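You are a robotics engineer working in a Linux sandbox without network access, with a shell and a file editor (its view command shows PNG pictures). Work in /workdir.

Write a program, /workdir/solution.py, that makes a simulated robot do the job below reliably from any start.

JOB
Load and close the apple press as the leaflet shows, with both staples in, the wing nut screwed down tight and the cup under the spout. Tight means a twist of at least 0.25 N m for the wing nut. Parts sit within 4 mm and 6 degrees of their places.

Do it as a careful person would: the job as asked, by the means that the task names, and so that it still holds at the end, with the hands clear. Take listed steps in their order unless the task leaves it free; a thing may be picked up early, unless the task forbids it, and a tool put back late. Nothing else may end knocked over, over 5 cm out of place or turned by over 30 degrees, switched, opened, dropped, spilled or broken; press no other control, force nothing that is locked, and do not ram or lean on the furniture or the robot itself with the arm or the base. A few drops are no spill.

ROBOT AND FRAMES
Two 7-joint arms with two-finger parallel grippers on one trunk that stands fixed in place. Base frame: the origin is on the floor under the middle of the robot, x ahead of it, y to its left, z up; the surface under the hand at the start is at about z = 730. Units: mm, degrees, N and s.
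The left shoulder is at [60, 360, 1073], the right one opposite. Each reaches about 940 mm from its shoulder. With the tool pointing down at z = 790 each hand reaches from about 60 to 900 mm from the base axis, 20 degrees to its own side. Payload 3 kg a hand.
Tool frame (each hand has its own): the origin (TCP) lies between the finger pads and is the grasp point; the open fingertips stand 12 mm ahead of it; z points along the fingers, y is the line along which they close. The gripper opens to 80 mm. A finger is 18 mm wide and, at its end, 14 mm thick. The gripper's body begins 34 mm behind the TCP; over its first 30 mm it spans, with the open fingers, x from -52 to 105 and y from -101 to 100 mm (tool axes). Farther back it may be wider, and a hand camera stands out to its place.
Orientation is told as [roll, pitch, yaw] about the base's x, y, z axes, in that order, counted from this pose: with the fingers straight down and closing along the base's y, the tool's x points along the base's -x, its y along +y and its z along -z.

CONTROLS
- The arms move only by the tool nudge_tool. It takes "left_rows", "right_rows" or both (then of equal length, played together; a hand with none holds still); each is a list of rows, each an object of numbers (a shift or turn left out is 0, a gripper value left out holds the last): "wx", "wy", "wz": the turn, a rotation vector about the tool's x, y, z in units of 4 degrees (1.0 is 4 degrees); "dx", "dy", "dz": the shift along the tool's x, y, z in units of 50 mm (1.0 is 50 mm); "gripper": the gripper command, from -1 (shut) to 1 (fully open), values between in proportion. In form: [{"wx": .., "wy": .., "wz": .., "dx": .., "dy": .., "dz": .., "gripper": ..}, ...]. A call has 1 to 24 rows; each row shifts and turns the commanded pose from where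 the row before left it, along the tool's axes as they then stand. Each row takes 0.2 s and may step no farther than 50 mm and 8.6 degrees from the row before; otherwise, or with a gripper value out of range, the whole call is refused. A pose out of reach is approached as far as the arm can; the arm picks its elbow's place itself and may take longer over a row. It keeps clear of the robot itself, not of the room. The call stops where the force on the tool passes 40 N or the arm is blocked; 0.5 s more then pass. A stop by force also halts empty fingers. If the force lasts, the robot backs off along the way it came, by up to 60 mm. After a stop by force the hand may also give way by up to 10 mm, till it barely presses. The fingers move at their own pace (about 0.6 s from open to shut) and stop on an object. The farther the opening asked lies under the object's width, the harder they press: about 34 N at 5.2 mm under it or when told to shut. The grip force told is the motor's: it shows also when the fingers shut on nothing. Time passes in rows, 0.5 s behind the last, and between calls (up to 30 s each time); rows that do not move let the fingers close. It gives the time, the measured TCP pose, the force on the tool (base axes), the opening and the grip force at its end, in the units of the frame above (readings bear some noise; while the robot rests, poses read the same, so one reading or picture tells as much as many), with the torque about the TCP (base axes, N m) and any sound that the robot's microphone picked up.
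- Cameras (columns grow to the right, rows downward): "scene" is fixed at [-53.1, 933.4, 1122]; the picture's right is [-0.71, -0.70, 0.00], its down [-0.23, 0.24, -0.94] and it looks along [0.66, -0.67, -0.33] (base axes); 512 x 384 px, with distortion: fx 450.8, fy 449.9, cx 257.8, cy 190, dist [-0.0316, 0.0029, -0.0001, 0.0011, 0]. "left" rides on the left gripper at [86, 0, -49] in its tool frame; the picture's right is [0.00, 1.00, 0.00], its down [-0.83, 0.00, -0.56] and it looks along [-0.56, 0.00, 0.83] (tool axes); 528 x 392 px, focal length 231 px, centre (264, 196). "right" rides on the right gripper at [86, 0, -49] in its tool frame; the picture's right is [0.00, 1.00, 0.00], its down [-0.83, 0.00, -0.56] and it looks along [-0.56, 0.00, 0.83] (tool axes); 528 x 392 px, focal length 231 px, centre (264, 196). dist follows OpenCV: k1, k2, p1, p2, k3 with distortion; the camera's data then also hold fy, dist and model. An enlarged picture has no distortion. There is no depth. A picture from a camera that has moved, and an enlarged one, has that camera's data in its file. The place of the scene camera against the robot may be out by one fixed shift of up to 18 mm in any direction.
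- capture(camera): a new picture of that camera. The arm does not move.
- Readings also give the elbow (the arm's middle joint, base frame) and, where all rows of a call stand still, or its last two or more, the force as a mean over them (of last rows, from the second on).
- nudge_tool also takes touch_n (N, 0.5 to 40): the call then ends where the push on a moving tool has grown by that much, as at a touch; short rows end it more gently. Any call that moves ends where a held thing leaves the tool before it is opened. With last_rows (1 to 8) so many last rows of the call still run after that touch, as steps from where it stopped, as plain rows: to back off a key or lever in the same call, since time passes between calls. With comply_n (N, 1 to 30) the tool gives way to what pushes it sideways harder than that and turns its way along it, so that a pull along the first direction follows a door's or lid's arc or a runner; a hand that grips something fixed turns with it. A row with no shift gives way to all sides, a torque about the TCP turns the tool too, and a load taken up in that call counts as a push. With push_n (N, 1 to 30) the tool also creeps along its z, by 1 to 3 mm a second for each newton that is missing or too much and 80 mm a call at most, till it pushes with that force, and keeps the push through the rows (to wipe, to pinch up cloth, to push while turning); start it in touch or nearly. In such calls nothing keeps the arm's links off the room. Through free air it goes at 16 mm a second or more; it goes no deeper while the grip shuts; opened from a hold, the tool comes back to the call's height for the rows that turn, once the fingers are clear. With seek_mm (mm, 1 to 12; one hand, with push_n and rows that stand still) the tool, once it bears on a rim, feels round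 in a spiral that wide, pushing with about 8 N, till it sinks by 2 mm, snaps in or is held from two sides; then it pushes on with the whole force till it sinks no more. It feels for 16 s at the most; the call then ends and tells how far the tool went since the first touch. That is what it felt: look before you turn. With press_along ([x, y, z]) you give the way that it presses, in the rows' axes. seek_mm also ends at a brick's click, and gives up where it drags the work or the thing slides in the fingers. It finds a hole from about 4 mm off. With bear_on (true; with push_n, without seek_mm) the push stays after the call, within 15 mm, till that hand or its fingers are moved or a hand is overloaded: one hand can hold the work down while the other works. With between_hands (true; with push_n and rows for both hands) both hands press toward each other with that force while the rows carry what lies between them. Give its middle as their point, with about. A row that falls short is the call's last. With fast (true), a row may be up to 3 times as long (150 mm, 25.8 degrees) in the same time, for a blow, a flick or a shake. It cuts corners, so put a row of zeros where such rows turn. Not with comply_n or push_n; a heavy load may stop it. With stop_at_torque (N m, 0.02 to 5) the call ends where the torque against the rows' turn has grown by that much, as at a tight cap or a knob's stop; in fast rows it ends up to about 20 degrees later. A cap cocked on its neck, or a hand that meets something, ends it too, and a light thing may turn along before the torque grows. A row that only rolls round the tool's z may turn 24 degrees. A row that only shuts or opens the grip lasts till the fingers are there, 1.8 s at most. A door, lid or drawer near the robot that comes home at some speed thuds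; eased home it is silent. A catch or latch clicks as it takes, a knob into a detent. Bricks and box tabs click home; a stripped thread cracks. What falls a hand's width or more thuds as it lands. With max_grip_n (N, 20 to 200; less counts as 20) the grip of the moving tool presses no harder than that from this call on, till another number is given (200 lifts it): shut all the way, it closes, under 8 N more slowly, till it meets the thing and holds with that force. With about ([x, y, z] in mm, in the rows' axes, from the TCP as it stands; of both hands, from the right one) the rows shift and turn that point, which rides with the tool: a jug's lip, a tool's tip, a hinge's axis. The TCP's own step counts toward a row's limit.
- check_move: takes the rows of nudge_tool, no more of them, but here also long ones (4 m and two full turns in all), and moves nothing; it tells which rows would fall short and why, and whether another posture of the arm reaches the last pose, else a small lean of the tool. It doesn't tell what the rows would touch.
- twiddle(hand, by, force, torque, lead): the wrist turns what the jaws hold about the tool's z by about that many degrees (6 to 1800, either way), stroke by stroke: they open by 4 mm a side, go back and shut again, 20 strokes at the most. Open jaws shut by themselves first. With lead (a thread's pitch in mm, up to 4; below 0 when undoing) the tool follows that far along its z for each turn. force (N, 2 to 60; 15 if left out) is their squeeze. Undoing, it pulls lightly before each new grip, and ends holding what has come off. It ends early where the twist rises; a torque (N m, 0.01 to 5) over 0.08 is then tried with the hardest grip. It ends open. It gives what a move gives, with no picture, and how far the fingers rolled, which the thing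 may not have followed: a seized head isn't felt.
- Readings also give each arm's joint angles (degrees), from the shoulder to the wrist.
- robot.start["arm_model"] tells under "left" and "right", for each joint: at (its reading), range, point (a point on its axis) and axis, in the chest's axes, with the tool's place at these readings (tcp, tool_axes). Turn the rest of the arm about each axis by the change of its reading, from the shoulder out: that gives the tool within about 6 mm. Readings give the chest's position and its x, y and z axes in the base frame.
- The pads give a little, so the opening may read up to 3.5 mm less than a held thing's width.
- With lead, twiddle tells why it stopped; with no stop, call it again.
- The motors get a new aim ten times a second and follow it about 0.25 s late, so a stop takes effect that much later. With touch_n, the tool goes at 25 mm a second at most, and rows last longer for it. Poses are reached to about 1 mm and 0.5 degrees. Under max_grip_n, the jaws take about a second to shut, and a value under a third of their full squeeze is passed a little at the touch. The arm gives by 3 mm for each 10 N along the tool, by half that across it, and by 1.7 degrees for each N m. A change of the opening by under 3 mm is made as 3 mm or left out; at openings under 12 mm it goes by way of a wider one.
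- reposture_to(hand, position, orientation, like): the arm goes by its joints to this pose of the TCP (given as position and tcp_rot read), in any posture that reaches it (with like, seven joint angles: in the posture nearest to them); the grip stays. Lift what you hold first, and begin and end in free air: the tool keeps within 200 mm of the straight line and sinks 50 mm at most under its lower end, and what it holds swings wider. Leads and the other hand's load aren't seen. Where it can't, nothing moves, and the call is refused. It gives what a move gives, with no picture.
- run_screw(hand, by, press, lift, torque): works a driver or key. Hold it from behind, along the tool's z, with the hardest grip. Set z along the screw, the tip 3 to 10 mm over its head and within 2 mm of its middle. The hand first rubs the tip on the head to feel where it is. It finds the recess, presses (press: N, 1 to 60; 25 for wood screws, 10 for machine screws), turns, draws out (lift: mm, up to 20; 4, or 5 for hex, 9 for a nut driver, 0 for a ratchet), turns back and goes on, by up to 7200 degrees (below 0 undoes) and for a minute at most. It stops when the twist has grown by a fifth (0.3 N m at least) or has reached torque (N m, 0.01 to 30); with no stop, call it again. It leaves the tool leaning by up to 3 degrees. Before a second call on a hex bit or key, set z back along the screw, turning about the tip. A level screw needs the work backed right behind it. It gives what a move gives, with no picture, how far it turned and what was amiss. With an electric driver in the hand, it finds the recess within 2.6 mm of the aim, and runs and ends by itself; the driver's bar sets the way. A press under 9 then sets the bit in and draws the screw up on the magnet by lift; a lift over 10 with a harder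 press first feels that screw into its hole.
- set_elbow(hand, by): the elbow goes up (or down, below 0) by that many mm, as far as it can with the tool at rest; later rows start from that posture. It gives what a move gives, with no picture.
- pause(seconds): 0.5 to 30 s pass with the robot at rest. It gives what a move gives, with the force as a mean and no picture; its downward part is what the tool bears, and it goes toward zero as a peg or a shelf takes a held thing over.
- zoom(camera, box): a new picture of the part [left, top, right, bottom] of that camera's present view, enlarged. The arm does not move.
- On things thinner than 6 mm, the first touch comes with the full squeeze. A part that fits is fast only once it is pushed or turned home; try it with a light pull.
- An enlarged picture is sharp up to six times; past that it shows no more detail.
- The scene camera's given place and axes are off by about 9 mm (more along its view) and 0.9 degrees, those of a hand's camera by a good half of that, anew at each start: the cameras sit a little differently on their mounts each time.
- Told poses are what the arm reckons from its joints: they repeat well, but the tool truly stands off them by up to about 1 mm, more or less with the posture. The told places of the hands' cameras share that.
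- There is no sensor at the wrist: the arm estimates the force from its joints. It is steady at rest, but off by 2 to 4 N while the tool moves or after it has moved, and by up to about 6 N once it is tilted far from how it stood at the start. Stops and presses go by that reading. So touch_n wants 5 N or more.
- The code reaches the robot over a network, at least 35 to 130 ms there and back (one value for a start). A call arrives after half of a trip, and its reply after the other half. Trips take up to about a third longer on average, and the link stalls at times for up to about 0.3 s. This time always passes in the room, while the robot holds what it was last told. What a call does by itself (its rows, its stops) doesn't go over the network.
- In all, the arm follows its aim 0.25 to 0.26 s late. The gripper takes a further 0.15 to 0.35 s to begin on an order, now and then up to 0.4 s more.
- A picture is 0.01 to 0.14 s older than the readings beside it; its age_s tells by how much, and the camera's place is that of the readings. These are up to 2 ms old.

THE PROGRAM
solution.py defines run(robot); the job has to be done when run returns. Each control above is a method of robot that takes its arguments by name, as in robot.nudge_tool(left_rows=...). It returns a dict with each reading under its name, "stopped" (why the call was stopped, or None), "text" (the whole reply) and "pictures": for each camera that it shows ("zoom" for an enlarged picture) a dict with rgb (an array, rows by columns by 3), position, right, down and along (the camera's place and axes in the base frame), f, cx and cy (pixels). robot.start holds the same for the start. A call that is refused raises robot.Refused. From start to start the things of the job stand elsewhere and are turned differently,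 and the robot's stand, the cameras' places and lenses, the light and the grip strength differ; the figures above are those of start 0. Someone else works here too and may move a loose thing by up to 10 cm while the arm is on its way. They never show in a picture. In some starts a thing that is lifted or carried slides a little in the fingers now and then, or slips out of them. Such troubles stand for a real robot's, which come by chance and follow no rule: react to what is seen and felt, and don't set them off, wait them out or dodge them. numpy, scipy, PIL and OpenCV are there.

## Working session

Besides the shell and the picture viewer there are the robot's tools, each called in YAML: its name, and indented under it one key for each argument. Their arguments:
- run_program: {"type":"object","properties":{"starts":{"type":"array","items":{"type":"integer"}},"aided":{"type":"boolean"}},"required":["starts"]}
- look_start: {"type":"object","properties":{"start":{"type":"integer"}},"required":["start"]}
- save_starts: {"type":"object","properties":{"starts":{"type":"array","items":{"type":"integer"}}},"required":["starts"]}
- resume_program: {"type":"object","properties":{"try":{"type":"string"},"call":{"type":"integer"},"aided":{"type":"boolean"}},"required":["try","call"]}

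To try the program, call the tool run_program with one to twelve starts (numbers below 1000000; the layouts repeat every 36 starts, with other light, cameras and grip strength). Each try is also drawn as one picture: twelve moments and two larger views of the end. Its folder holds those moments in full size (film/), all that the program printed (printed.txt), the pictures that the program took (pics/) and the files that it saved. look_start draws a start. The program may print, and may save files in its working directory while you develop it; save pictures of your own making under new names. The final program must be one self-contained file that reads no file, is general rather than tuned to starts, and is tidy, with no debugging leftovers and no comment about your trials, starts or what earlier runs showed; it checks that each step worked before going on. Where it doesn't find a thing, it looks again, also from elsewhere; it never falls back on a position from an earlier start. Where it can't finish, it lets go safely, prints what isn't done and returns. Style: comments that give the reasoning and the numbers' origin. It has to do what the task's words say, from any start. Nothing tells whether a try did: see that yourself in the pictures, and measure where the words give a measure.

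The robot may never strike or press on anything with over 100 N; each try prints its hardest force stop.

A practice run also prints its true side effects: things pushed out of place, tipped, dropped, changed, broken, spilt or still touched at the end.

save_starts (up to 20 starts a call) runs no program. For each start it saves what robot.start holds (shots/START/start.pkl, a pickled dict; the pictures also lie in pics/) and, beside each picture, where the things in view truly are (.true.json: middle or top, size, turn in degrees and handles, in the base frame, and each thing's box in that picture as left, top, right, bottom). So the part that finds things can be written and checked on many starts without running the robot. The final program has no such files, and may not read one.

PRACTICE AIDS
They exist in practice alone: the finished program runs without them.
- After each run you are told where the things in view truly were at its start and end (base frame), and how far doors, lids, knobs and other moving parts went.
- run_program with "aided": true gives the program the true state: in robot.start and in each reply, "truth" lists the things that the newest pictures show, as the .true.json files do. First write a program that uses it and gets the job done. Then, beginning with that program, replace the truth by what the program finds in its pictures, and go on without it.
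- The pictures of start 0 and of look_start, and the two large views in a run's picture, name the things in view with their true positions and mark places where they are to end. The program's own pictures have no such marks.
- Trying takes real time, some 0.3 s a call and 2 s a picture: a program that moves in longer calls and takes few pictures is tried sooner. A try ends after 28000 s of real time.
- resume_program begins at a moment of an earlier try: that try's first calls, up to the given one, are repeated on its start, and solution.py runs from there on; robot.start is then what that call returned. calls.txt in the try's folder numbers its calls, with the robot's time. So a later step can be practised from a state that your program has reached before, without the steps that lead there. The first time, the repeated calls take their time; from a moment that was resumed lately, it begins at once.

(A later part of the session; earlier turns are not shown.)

```bash
cd /workdir && cat dev/src/60_job.py
```

```text
# ---------------------------------------------------------------- the job

# Where the hands survey the table from: x, y, heading and lean. From 360 mm above it, well over
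# the screw, the views overlap so that each spot is seen from several sides.
STATIONS = {"right": [(680, -300, 0, 0), (640, -60, 25, 0),
                      (450, -380, -70, 20), (450, -60, 60, 20), (560, -200, 160, 20)],
            "left": [(680, 250, 0, 0), (640, 600, 25, 0),
                     (430, 620, 70, 20), (450, 200, -60, 20), (560, 400, -160, 20)]}
OTHER_STATIONS = {"right": [(720, -160, -30, 0), (600, -460, -100, 10), (400, -220, 0, 15), (560, -20, 110, 15)],
                  "left": [(720, 440, 30, 0), (580, 720, 100, 10), (400, 420, 0, 15), (580, 120, -110, 15)]}
# The parts that are easiest to tell come first; what is known is left out of the later searches.
SEARCH_ORDER = (STAND, PLATE, NUT, BOARD, LEAFLET, HOLDER, BASKET, BAG, BLOCK, CUP, STAPLE)
MOVED = 100.0  # the most that a thing is moved by, from the task
NEARBY = 2.1 * MOVED  # one that falls may roll about as far again
SEEN, HELD, GONE = 0.45, 0.4, 0.3  # an outline's support: a thing in its place has over 0.5, bare table under 0.2
IN_HAND = [(0.8, 0.5, 0.6, 0.6, 1, 0.6), (5, 0.5, 5, 2, 6, 3)]  # spreads in the tool's axes: as gripped, and slid
ASKEW = (3, 3, 4, 4, 4, 3)  # the spread of a part that may have caught on an edge
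ASKEW_FALL = 15.0  # a part that has turned in the fingers touches the table this much sooner
OFF_SHIFT, OFF_TURN = 2.6, 4.5  # the task's 4 mm and 6 degrees, less the cameras' error
SUSPECT, STRAYED = 1.1, 1.25  # a part that others rest on is looked at closely, and put on anew, at so many times that
TIGHT = 0.8  # N m: the task's 0.25, with room for a reading that is off by 0.2
NUT_OPENING, OVER_WINGS = 56.0, 34.0  # between two strokes the fingers keep 10 mm or more off hub and wings
MOST_ATTEMPTS = 18  # for one part: transfers, stages on the way, and recoveries


def screw_gap(stand, points):
    """How near to the screw those of the points are that lie lower than its top."""
    local = apply(inv(stand.pose), points)
    return norm(local[local[:, 2] < SCREW_TOP + 8, :2], axis=1).min(initial=np.inf)


class Job:
    def __init__(self, link):
        self.hands = {name: Hand(link, name) for name in HANDS}
        self.planner = Planner({name: hand.arm for name, hand in self.hands.items()})
        self.steps = leaflet_steps()
        self.things, self.table = [], None
        self.setbacks = Counter()  # for each choice of hand and grip

    # ------------------------------------------------------------ what is where

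    def all_of(self, kind):
        return [thing for thing in self.things if thing.kind is kind]

    @property
    def stand(self):
        return self.all_of(STAND)[0]

    def press(self):
        return self.all_of(STAND) + [thing for thing in self.things if thing.place]

    def loose(self, *kinds):
        return [thing for thing in besides(self.things, *self.press()) if not kinds or thing.kind in kinds]

    def placed(self, kind):
        return any(thing.place for thing in self.all_of(kind))

    def missing(self):
        return [kind for kind in SEARCH_ORDER if len(self.all_of(kind)) < kind.count]

    def undone(self):
        """The open places of each step that is not done, in the leaflet's order."""
        steps = [besides(step, *(thing.place for thing in self.things)) for step in self.steps]
        return [places for places in steps if places]

    def step_of(self, part):
        """The number of the step that has put a part in its place; below 0 if it is loose."""
        return max((k for k, step in enumerate(self.steps) if part.place in step), default=-1)

    def relief(self, hand):
        return Relief(besides(self.things, hand.thing))

    def off_screw(self, thing):
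        return norm(thing.middle()[:2] - self.stand.pose[:2, 3])

    def misfit(self, thing, place):
        """How far a part is off its place, as a share of what is allowed."""
        errors, middle = [], thing.kind.shape.middle
        for pose in place.poses():
            own = inv(self.stand.pose @ pose) @ thing.pose
            turn = norm(rotvec(own[:3, :3])) if place.period else tilt_of(own)
            errors.append(max(norm(apply(own, middle) - middle) / OFF_SHIFT, turn / OFF_TURN))
        return min(errors)

    def adopt(self):
        """Counts the parts that sit in their places, up to the first open step. The nut has to be tight as well."""
        for places in self.undone():
            for place in places:
                for part in self.loose(place.kind):
                    if part.kind is not NUT and self.misfit(part, place) < 1:
                        part.place = place
            if besides(places, *(thing.place for thing in self.things)):
                return

    # ------------------------------------------------------------ getting about

    def travel(self, hand, path, joints=None, strain=None):
        """Brings the hand to the path's start, in a posture from which it can follow the rest."""
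        arm, load, relief = hand.arm, hand.load(), self.relief(hand)
        if joints is None:
            (joints,), (strain,) = arm.solve(path[:1], relief)
        cost, way, _ = arm.best_way(hand.joints, hand.pose, path, relief, load)
        # A change of posture swings the hand about, so with a load it is the last resort.
        if cost < (IMPOSSIBLE if hand.thing else min(strain + 1.6, IMPOSSIBLE)) and hand.reaches(way):
            return self.follow(hand, way)
        gate = arm.gate(path[0])
        cost, way, joints = arm.best_way(joints, path[0], [gate], relief, load)
        if cost >= IMPOSSIBLE:
            raise Trouble(f"the {hand.name} hand finds no way")
        self.rise(hand)
        try:
            hand.reposture(gate, joints)
        except Refusal:
            # The robot finds a way more easily from a roomy spot, elbow up, and with the fingers down in between.
            hand.move(arm.ahead(hand.pose))
            hand.raise_elbow()
            hand.reposture(frame(hand.pose[:3, 3], DOWN), arm.easy)
            hand.reposture(gate, joints)
        self.follow(hand, way[::-1] + path[:1])

    def follow(self, hand, way):
        """The stand may have been moved since it was last seen, so the hand nears the screw by feel."""
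        points = np.vstack([HOUSING_POINTS, hand.load()])
        gaps = [min([screw_gap(stand, apply(pose, points)) for stand in self.all_of(STAND)] + [MOVED + 16])
                for pose in (hand.pose, *way)]
        for wary, legs in itertools.groupby(zip(np.diff(gaps) < 0, way), key=lambda leg: leg[0]):
            # 12 N are clear of a turning arm's error in force, and well short of what shifts or tips the stand.
            options = dict(step=20.0, touch_n=12.0) if wary else dict(step=30.0, turn=7.0) if hand.thing else {}
            try:
                hand.move(*(pose for _, pose in legs), **options)
            except Trouble as trouble:
                trouble.thing = trouble.thing or (self.stand if wary else None)
                raise

    def rise(self, hand):
        gate = hand.arm.gate(hand.pose)
        _, way, _ = hand.arm.best_way(hand.joints, hand.pose, [gate], self.relief(hand), hand.load())
        hand.move(*way)

    def park(self, hand):
        """Beside its own shoulder the hand is out of the other arm's way."""
        side = np.sign(hand.arm.shoulder[1])
        pose = frame((270, 620 * side, TABLE + 430), tool_axes(-30 * side, 0))
        if apart(hand.pose, pose)[0] > 20:
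            self.travel(hand, [pose])

    def call_up(self, name):
        for hand in self.hands.values():
            if hand.name != name:
                self.park(hand)
        return self.hands[name]

    # ------------------------------------------------------------ looking

    def tour(self, name, tools):
        """The views of one hand from those of the frames that it gets to."""
        hand, views = self.call_up(name), []
        hand.jaws(80)
        for tool in tools:
            try:
                self.travel(hand, [tool])
            except Trouble as trouble:
                print(f"One view is left out: {trouble}.")
            else:
                views.append(hand.look())
        return views

    def survey(self):
        """Looks over the whole table, and again from elsewhere if something is missing."""
        views = []
        for stations in (STATIONS, OTHER_STATIONS):
            for name, spots in stations.items():
                views += self.tour(name, [frame((x, y, TABLE + 360), tool_axes(*angles)) for x, y, *angles in spots])
            if self.table is None:
                self.first_sight(views)
            else:
                self.recognise(views, WORKSPACE)
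            if not self.missing():
                return

    def first_sight(self, views):
        """The fingers show how each camera sits, the bare table its colour cast. All parts stand upright so far."""
        for hand in self.hands.values():
            own = [view for view in views if view.camera is hand.camera]
            calibrate(own, hand.camera)
            hand.camera.tint = table_tint(own)
        self.table = table_outline(views)
        for kinds in (SEARCH_ORDER[:4], SEARCH_ORDER[:-1]):
            self.find(views, [kind for kind in self.missing() if kind in kinds], WORKSPACE, fallen=False)
            # Each thing is seen from several sides, which also trims the cameras' places.
            bodies = [Body([thing], thing.slack(5)) for thing in self.things]
            refine(views, bodies + [mount(hand.camera) for hand in self.hands.values()], self.things, (4, 3, 2, 1.5))
        self.find(views, self.missing(), WORKSPACE, fallen=False)

    def find(self, views, kinds, window, fallen):
        for kind in kinds:
            seats = [self.stand.pose @ pose for places in self.undone()[:1] for place in places
                     for pose in place.poses() if place.kind is kind and self.all_of(STAND)]
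            seats += [holder.pose @ frame((0, side * HOLDER_SEAT, HOLDER_TOP - PRONG))
                      for holder in self.all_of(HOLDER) for side in (1, -1) if kind is STAPLE]
            finder = Finder(views, kind, self.things, self.table, window)
            found = finder.find(seats, fallen and bool(kind.upright.choices))  # only what is carried can fall
            self.things += found[:kind.count - len(self.all_of(kind))]

    def recognise(self, views, window):
        """Checks the things that the views show, and looks for those that are missing."""
        if self.all_of(STAND):
            self.find_press(views, window)
        for thing in self.loose():
            within = ((window[0] < thing.middle()[:2]) & (thing.middle()[:2] < window[1])).all()
            if within and self.support_of(views, thing, least=80) < SEEN:
                self.things.remove(thing)
        for part, pose in self.strays(views, STRAYED).items():
            # It has to be put on anew, and so has all that came after it.
            later = [thing for thing in self.things if self.step_of(thing) > self.step_of(part) >= 0]
            for thing in [part, *later]:
                thing.place = None
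            part.pose = pose
        self.find(views, self.missing(), window, fallen=True)
        if self.all_of(STAND):
            self.adopt()

    def strays(self, views, limit):
        """The poses of those parts of the last two steps that seem to have been pushed out of their places.

        Once the plate is on, it holds the stack down and hides it.
        """
        last, found = max(map(self.step_of, self.things), default=0), {}
        for part in [] if self.placed(PLATE) else self.press()[1:]:
            kept = part.pose
            if self.step_of(part) >= last - 1 and (self.support_of(views, part, least=80) < GONE
                                                   or self.misfit(part, part.place) > limit):
                found[part] = part.pose
            part.pose = kept
        return found

    def look_around(self, trouble):
        """Looks from several sides at the thing that a trouble was about, or at where it was last."""
        thing, others = trouble.thing, besides(self.things, trouble.thing)
        lost = isinstance(trouble, Lost) and thing in self.loose()
        if lost:
            # The hand keeps clear of where it would have come down.
            thing.pose = shifted(thing.pose, z=-max(Relief(others).clearance([thing.pose], thing.kind.points, 0)[0], 0))
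        try:
            views = self.tour(*self.planner.viewpoints(thing.middle(), Relief(self.things)))
        finally:
            self.things = others if lost else self.things
        if views:
            self.recognise(views, thing.middle()[:2] + [[-NEARBY], [NEARBY]])
        for found in self.loose(thing.kind) if isinstance(trouble, Unseen) else ():
            if norm(found.middle() - thing.middle()) < 10:
                # It is there after all, as nearly as a poor fit tells; so next time a fainter outline will do.
                found.clearness = 0.7 * thing.clearness

    def support_of(self, views, thing, least=25):
        """Measures a thing anew and tells its outline's support; 1 if too little of it is in sight to doubt it."""
        # A part on the press is half hidden, so it takes a clearly better fit to show that it has moved.
        spreads = [thing.slack(shift) for shift in ((1, 3) if thing.place else (3,))]
        share = locate(views, [thing], self.things, spreads, least=least, margin=0.08)
        if share is None:
            return 1.0
        if thing.rocks or thing.pose[2, 3] > TABLE + BASE_TOP / 2:
            askew = Thing(thing.kind, thing.pose)
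            better = locate(views, [askew], besides(self.things, thing), [ASKEW], least=least) or 0.0
            if better > share + 0.1 and (thing.rocks or askew.rest.tilt(askew.pose) > LEVEL):
                thing.pose, share = askew.pose, better
        return share / thing.clearness

    def measure_press(self, views):
        share = locate(views, self.press(), self.things, [level(0.8, 0.25), level(2.5, 1)], self.stand.pose, least=60)
        if share is not None and share < GONE:
            raise Unseen(self.stand)
        if self.placed(NUT):
            # Only the cup is left. From so low down the base's rounded edges mislead by up to 3 mm; the ring does not.
            ring = Thing(RING, self.stand.pose)
            locate(views, [ring], besides(self.things, self.stand), [level(2, 0)], least=60)
            shift = ring.pose @ inv(self.stand.pose)
            for thing in self.press():
                thing.pose = shift @ thing.pose

    def find_press(self, views, window):
        try:
            self.measure_press(views)
        except Unseen:
            guesses = Finder(views, STAND, self.loose(), self.table, window).guesses(STAND.upright, [0], 4)
            locate(views, self.press(), self.things, [level(8, 5)], starts=[self.stand.pose, *guesses])
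< truncated lines 289-354 >
....travel(giver, [giver.tool_for(pose) for pose in (meeting.outside(), meeting.above(), meeting.at())])
        self.measure_held(giver)
        if hands_clash(inv(giver.held), giver.width, grip.tool, grip.width, 2.0):
            raise Trouble(f"the {thing.kind.name} has slid too far for the other hand to take it")
        self.travel(taker, [backed(meeting.at() @ grip.tool, back) for back in (WAIT, WAIT / 2, 0)])
        taker.jaws(grip.width + OPENINGS[1] + 4)
        try:
            giver.move(giver.tool_for(meeting.at()), step=30.0)
            self.measure_held(giver)
            for back in (WAIT / 2, 45):
                taker.move(backed(thing.pose @ grip.tool, back), step=25.0)
                giver.check_hold()
                scene = self.things + [Thing(GRIPPER, giver.pose), *fingers_at(giver.pose, giver.width)]
                locate([taker.look()], [thing], scene, [(1.5,) * 6])
            taker.come_to(thing, grip)
            taker.grasp(thing, grip)
            giver.let_go(OPENINGS[1])
        finally:
            # The empty hand backs away first, and then out of the other's way.
            empty = giver if taker.thing else taker
            empty.jaws(empty.width + RELEASE * (empty is taker))
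            empty.move(backed(empty.pose, 30), step=8.0)
            empty.move(backed(empty.pose, WAIT - 60))
            self.park(empty)
        self.measure_held(taker)
        return taker

    def give(self, hand, goal):
        """Carries the held part to the goal and lowers it there; it is still held afterwards."""
        self.travel(hand, [hand.tool_for(pose) for pose in (goal.outside(), goal.above(), goal.at())])
        if goal.place:
            self.measure_press([self.measure_held(hand)])
        # What catches on an edge is lifted and tried again a little to the side.
        for aside in ((0, 0), (0, 0), (1.5, 0), (0, 1.5), (-1.5, 0), (0, -1.5)):
            hand.move(hand.tool_for(goal.above()), step=15.0)
            view = self.measure_held(hand)
            if goal.place:
                self.measure_press([view])
            if goal.place and hand.thing.kind is STAPLE:
                down = self.pin(hand, goal, view, aside)
            else:
                hand.settle(hand.tool_for(goal.at(*aside, goal.rise)))
                down = hand.lower(goal.at(*aside), goal.fall if goal.place else ASKEW_FALL)
            if down:
                return
            hand.move(at_height(hand.pose, hand.tool_for(goal.above())[2, 3]), step=12.0)
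        raise Trouble(f"the {hand.thing.kind.name} does not go down where it should", goal.place and self.stand)

    def pin(self, hand, goal, view, aside):
        """Puts a staple into the lugs and tells whether it went down.

        The halves may stand too far apart for both prongs at once. So the staple tilts, one
        prong goes in a little and draws its half up, and the other one follows as it rights itself.
        """
        halves, level_pose = self.all_of(BASKET), goal.at()
        refine([view], [Body([half], level(1.5, 1.5)) for half in halves], self.things)
        holes = np.vstack([apply(half.pose, [(x, HOLE_Y, LUG_TOP) for x in (HOLE_X, -HOLE_X)]) for half in halves])
        holes = apply(inv(level_pose), holes + self.stand.pose[:3, :2] @ aside)
        lead, other = sorted(holes[np.argsort(norm(holes, axis=1))[:2]], key=lambda hole: -abs(hole[1]))
        side = np.sign(lead[1])
        line = (lead - other) / norm(lead - other)
        axes = rot([0, 0, -np.degrees(np.arcsin(side * line[0]))])

        def staple(tip, height, tilt):
            """The staple's frame with the leading tip at a height over a point."""
            at_tip = frame(tip + [0, 0, height], axes @ rot([-side * tilt, 0, 0]))
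            return level_pose @ at_tip @ frame((0, -side * HOLE_Y, 0))

        # Tilted by 15 degrees, the other prong, 24 mm away, is 6 mm higher: still clear when this one is 4 mm in.
        hand.move(hand.tool_for(staple(lead, 6, 15)), step=10.0, turn=4.0)
        hand.settle(hand.tool_for(staple(lead, 3, 15)))
        drawn = other + 2 * HOLE_Y * line
        for pose in (staple(lead, -4, 15), staple(drawn, -4, 15), staple(drawn, -5, 0), staple(drawn, -16, 0)):
            if hand.feel(hand.tool_for(pose), step=1.0):
                return False
        # With both prongs in, the staple takes the halves along to the middle.
        hand.feel(hand.tool_for(goal.at(z=PRONG - 18)), step=1.0)
        return hand.lower(hand.pose @ hand.held @ frame((0, 0, 18 - PRONG)))

    def release(self, hand, pose, ease=0.0):
        """Lets go of the part, which then stands at about this pose, and gives two views of it."""
        thing = hand.thing
        if ease:
            hand.move(shifted(hand.pose, z=ease))
        hand.let_go(RELEASE + 2)
        thing.pose = pose
        hand.move(shifted(hand.pose, *HOVER / 2 * hand.grip.way_out(pose)), step=10.0)
        views = [hand.look()]
        hand.move(shifted(hand.pose, z=HOVER / 2))
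        return views + [hand.look()]

    def free_spot(self, hand):
        """A goal on the table for the held part. One that was aimed at before has not worked, so it counts as taken."""
        relief = Relief(besides(self.things, hand.thing) + hand.aims)
        goal = self.planner.free_spot(hand.name, hand.grip, hand.thing, relief, self.table)
        hand.aims.append(Thing(hand.thing.kind, goal.at()))
        return goal

    def transfer(self, plan):
        hand, thing, goal = self.call_up(plan.hand), plan.thing, plan.goal
        self.reach_for(hand, plan)
        if isinstance(goal, (Drag, Flip)):
            if isinstance(goal, Drag):
                hand.draw(goal.at() @ plan.grip.tool)
            else:
                hand.turn_over(goal)
            thing.pose, thing.detours = goal.at(), thing.detours + 1
            raise Lost(thing, "has been moved to where a grip fits")
        self.take(hand, thing, plan.grip)
        if isinstance(goal, Meeting):
            hand = self.hand_over(hand, goal)
            goal = goal.onward or self.free_spot(hand)
        self.give(hand, goal)
        if thing.kind is NUT and goal.place:
            foot = hand.pose[:3, 3] - [0, 0, hand.grip.tool[2, 3]]
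            thing.pose = upright(*foot, yaw_of(hand.pose @ hand.held))
            hand.thing = None
            return self.screw_down(hand, thing, goal.place)
        # The finger inside a basket half rests on the bag and would drag it along as it opens.
        views = self.release(hand, goal.at(), 2.0 * (thing.kind is BASKET and bool(goal.place)))
        if goal.place:
            self.measure_press(views)
        if self.support_of(views, thing) < GONE:
            raise Unseen(thing)
        self.adopt()
        thing.detours += not thing.place
        if goal.place and not thing.place:
            raise Trouble(f"the {thing.kind.name} seems to be off its place", thing)
        for part in self.strays(views, SUSPECT) if goal.place else ():
            raise Trouble(f"a {part.kind.name} seems to have been pushed out of its place", part)

    # ------------------------------------------------------------ the wing nut

    def screw_down(self, hand, nut, place):
        """Turns the nut, which is on the screw and in the jaws, down in half turns till it is tight."""
        for _ in range(20):  # 12 mm at a pitch of 2 mm are 12 half turns
            before = hand.pose
            tight = self.stroke(hand)
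            sunk = before[2, 3] - hand.pose[2, 3]
            nut.pose = upright(*nut.pose[:3, 3] - [0, 0, sunk], yaw_of(nut.pose) + yaw_of(hand.pose @ inv(before)))
            hand.jaws(NUT_OPENING)
            hand.move(shifted(hand.pose, z=OVER_WINGS))
            if tight and nut.pose[2, 3] - (self.stand.pose @ place.pose)[2, 3] > 5:
                raise Trouble("the wing nut jams above the plate", nut)
            if tight:
                nut.place = place
                return
            hand.roll(-180, 22.5)
            self.grip_nut(hand, nut)
        raise Trouble("the wing nut does not get tight", nut)

    def grip_nut(self, hand, nut):
        """The pads may slip on the hub, so the wings are looked at anew.

        The fingers come down 35 degrees ahead, close behind the wings, which they push once it gets hard.
        """
        foot = nut.pose[:3, 3]
        locate([hand.look()], [nut], self.things, [level(1, 3), level(1, 20)])
        nut.pose = upright(*foot, yaw_of(nut.pose))
        heading = yaw_of(hand.pose @ frame(axes=DOWN))
        tool = frame(foot + [0, 0, 21], tool_axes(heading + wrap(yaw_of(nut.pose) - 35 - heading, 180), 0))
        hand.move(shifted(tool, z=30))
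        if hand.feel(tool):
            raise Trouble("the fingers touched the wing nut on their way down", nut)
        hand.settle(tool)
        hand.jaws(0)

    def stroke(self, hand):
        """Turns as far as the wrist goes, pushing lightly; tells whether the nut got tight."""
        for _ in range(8):
            room = hand.arm.roll_room(hand.joints)
            if room > 8 and hand.roll(min(room, 240), 10, push_n=5, stop_at_torque=0.5):
                # The torque reads true only at rest, so the last of the way goes in small steps.
                for _ in range(4):
                    hand.roll(4, 2)
                    if hand.reading("wrist_torque")[2] > TIGHT:
                        hand.roll(-2, 2)
                        return True
        return False

    def resume_nut(self, nut, place):
        """Goes back to a nut that is on the screw already."""
        choices = [choice for choice in NUT.upright.choices if choice[1].exact]
        (takes,) = self.planner.takes([nut.pose], choices, Relief(self.things))
        if not takes:
            raise Trouble("no hand gets at the wing nut", nut)
        name, grip = min(takes, key=lambda choice: takes[choice][1])
        hand = self.call_up(name)
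        hand.jaws(NUT_OPENING)
        self.travel(hand, [shifted(nut.pose @ grip.tool, z=OVER_WINGS)])
        self.grip_nut(hand, nut)
        self.screw_down(hand, nut, place)

    # ------------------------------------------------------------ all steps

    def advance(self, places):
        """One transfer towards filling one of the places."""
        for part in self.loose():
            part.keep_above_table()
        parts = self.loose(places[0].kind)
        if parts[0].kind is NUT and self.off_screw(parts[0]) < 4:
            return self.resume_nut(parts[0], places[0])
        # Parts on the tray (103 mm in radius) but not in their places are in the way. The top one comes off first.
        astray = [part for part in self.loose() if self.off_screw(part) < 115 and part.middle()[2] > TABLE + TRAY_FLOOR]
        if astray[1:] or besides(astray, *parts):
            parts = [max(astray, key=lambda part: part.middle()[2])]
            plans = self.planner.aside(self.things, parts[0], self.table)
        else:
            parts = astray or parts
            goals = [Goal(pose, place, self.stand) for place in places for pose in place.poses()]
            plans = self.planner.choose(self.things, parts, goals, self.table)
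        if not plans:
            raise Trouble(f"no grip brings the {parts[0].kind.name} to where it has to go", parts[0])
        plan = min(plans, key=lambda plan: plan.cost + self.setbacks[plan.hand, plan.grip])
        try:
            self.transfer(plan)
        except Trouble:
            self.setbacks[plan.hand, plan.grip] += 1
            raise

    def set_down(self, hand):
        """Puts down, by feel, what the hand still holds after a trouble."""
        thing = hand.thing
        for pose in self.way_up(hand):
            hand.feel(pose, step=10.0, touch=15.0)
        goal = self.free_spot(self.call_up(hand.name))
        self.travel(hand, [hand.tool_for(goal.at(z=2 * LIFT)), hand.tool_for(goal.at())])
        hand.lower(goal.at(), ASKEW_FALL)
        self.release(hand, goal.at())
        return Trouble(f"the {thing.kind.name} was put down", thing)

    def clear_hands(self):
        """Opens the hands a little and takes them up."""
        for hand in self.hands.values():
            if hand.pose[2, 3] < TABLE + SCREW_TOP + 80:
                hand.let_go(RELEASE)
                hand.feel(shifted(hand.pose, *HOVER * hand.way_out), step=10.0, touch=15.0)
                hand.way_out = np.array(UP)
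                self.rise(hand)

    def recover(self, troubles):
        """Frees the hands and looks at what the troubles were about."""
        troubles += [self.set_down(hand) for hand in self.hands.values() if hand.thing]
        self.clear_hands()
        while troubles:
            trouble = troubles.pop()
            if trouble.thing in self.things:
                self.look_around(trouble)
        if self.missing():
            self.survey()

    def work(self):
        """Goes through the steps. After each trouble it recovers, and plans anew from what it then sees."""
        for hand in self.hands.values():
            hand.move(at_height(hand.pose, TABLE + 370))
        self.survey()
        troubles, attempts = [], Counter()
        while self.undone():
            places = self.undone()[0]
            kind = places[0].kind
            attempts[tuple(places)] += 1
            if attempts[tuple(places)] > MOST_ATTEMPTS:
                raise Trouble(f"the {kind.name} does not get into its place")
            if not troubles and not (self.all_of(STAND) and self.loose(kind)):
                raise Trouble(f"the {(kind if self.all_of(STAND) else STAND).name} is not to be seen")
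            try:
                if troubles:
                    self.recover(troubles)
                else:
                    self.advance(places)
            except Trouble as trouble:
                print(f"Looking again: {trouble}.")
                troubles.append(trouble)

    def leave(self):
        """Lets go safely of what is still held, and takes the hands clear of the table."""
        for hand in self.hands.values():
            with suppress(Trouble):
                if hand.thing:
                    self.set_down(hand)
            if hand.thing:  # there is no way to a free spot, so it goes onto whatever is below
                hand.feel(at_height(hand.pose, TABLE))
                hand.let_go(RELEASE)
        self.clear_hands()
        for hand in self.hands.values():
            self.park(hand)


def run(robot):
    job = Job(Link(robot))
    for action in (job.work, job.leave):
        try:
            action()
        except Exception as error:  # whatever it is, the hands still have to let go
            print(f"Giving up: {error}.")
    undone = ", ".join(place.kind.name for places in job.undone() for place in places)
    print(f"Not done, since these are not in place: {undone}." if undone else
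          "The press is loaded and closed, the wing nut is tight and the cup is under the spout.")
```

```bash
cd /workdir && sed -n 285,356p dev/src/60_job.py
```

```text
            self.measure_press(views)
        except Unseen:
            guesses = Finder(views, STAND, self.loose(), self.table, window).guesses(STAND.upright, [0], 4)
            locate(views, self.press(), self.things, [level(8, 5)], starts=[self.stand.pose, *guesses])

    def measure_held(self, hand):
        """Takes a picture, measures how the part lies in the fingers and gives the view."""
        view, thing = hand.look(), hand.thing
        if hand.grip.exact:
            # Along the line of sight a fit can wander, so it takes a much better one to show a slide.
            starts = [thing.pose, view.tool @ inv(hand.grip.tool)]
            if (locate([view], [thing], self.things, IN_HAND, view.tool, starts, margin=0.18) or 1) < HELD:
                raise Trouble(f"the {thing.kind.name} does not lie in the fingers as it was gripped")
            hand.held = inv(view.tool) @ thing.pose
        return view

    # ------------------------------------------------------------ taking and giving

    def reach_for(self, hand, plan):
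        """Brings the fingers to where the plan has them, checking on the way that all is still as it was."""
        thing, grip = plan.thing, plan.grip
        self.travel(hand, plan.path, plan.joints, plan.strain)
        if not hand.reaches(plan.path[1:]):
            raise Trouble(f"the {hand.name} arm cannot follow the way for the {thing.kind.name}")
        hand.jaws(plan.opening)
        views, planned = [hand.look()], thing.middle()
        if self.support_of(views, thing) < SEEN:
            raise Unseen(thing)
        for other in besides(self.loose(), thing):
            # 260 mm are half the gripper's body, a part's radius, and the most that the part is moved by.
            if norm(other.middle() - planned) < 260 and self.support_of(views, other, least=80) < GONE:
                raise Unseen(other)
        self.measure_press(views)
        hand.way_out = grip.way_out(thing.pose)
        hand.move(grip.before(thing.pose, APPROACH))
        hand.come_to(thing, grip)
        # One more look, since the thing may have been moved during the way down.
        copy = Thing(thing.kind, thing.pose)
        share = locate([hand.look()], [copy], besides(self.things, thing), [thing.slack(2)]) or 1
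        if share / thing.clearness < GONE:
            raise Unseen(thing)

    def take(self, hand, thing, grip):
        if thing.kind is BLOCK and grip.exact:
            self.check_side(hand, thing, grip)
        hand.grasp(thing, grip)
        hand.move(*self.way_up(hand), step=12.0)
        self.measure_held(hand)

    def way_up(self, hand):
        """Frames that lift the held part. One that is under the tray or its spout is drawn out first."""
        points, stand = apply(hand.thing.pose, hand.thing.kind.points), Relief([self.stand])
        low, outwards = points[points[:, 2] < TABLE + SPOUT_FOOT], (points.mean(0) - self.stand.pose[:3, 3]) * [1, 1, 0]
        out = np.zeros(3)
        while (stand.under(low + out, 6) > TABLE + SPOUT_FOOT).any():
            out += 4 * outwards / norm(outwards)
        return [shifted(hand.pose, *out + [0, 0, z]) for z in ((2, LIFT) if out.any() else (LIFT,))]

    def check_side(self, hand, block, grip):
        """A block is 24 mm wide and 22 high. Which side is up is hard to see, but the jaws tell."""
        hand.jaws(0)
        if abs(hand.width - (24 + BLOCK_HEIGHT - grip.width)) < 0.8:
            (rest,) = besides(BLOCK.rests, block.rest)
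            block.pose = block.pose @ inv(block.rest.centred) @ rest.centred
            raise Trouble("the block lies on its other side")

    def hand_over(self, giver, meeting):
        """Brings the held part to the meeting and gives the other hand, which then holds it."""
        thing, taker, grip = giver.thing, self.hands[meeting.hand], meeting.grip
        self.travel(giver, [giver.tool_for(pose) for pose in (meeting.outside(), meeting.above(), meeting.at())])
        self.measure_held(giver)
        if hands_clash(inv(giver.held), giver.width, grip.tool, grip.width, 2.0):
```

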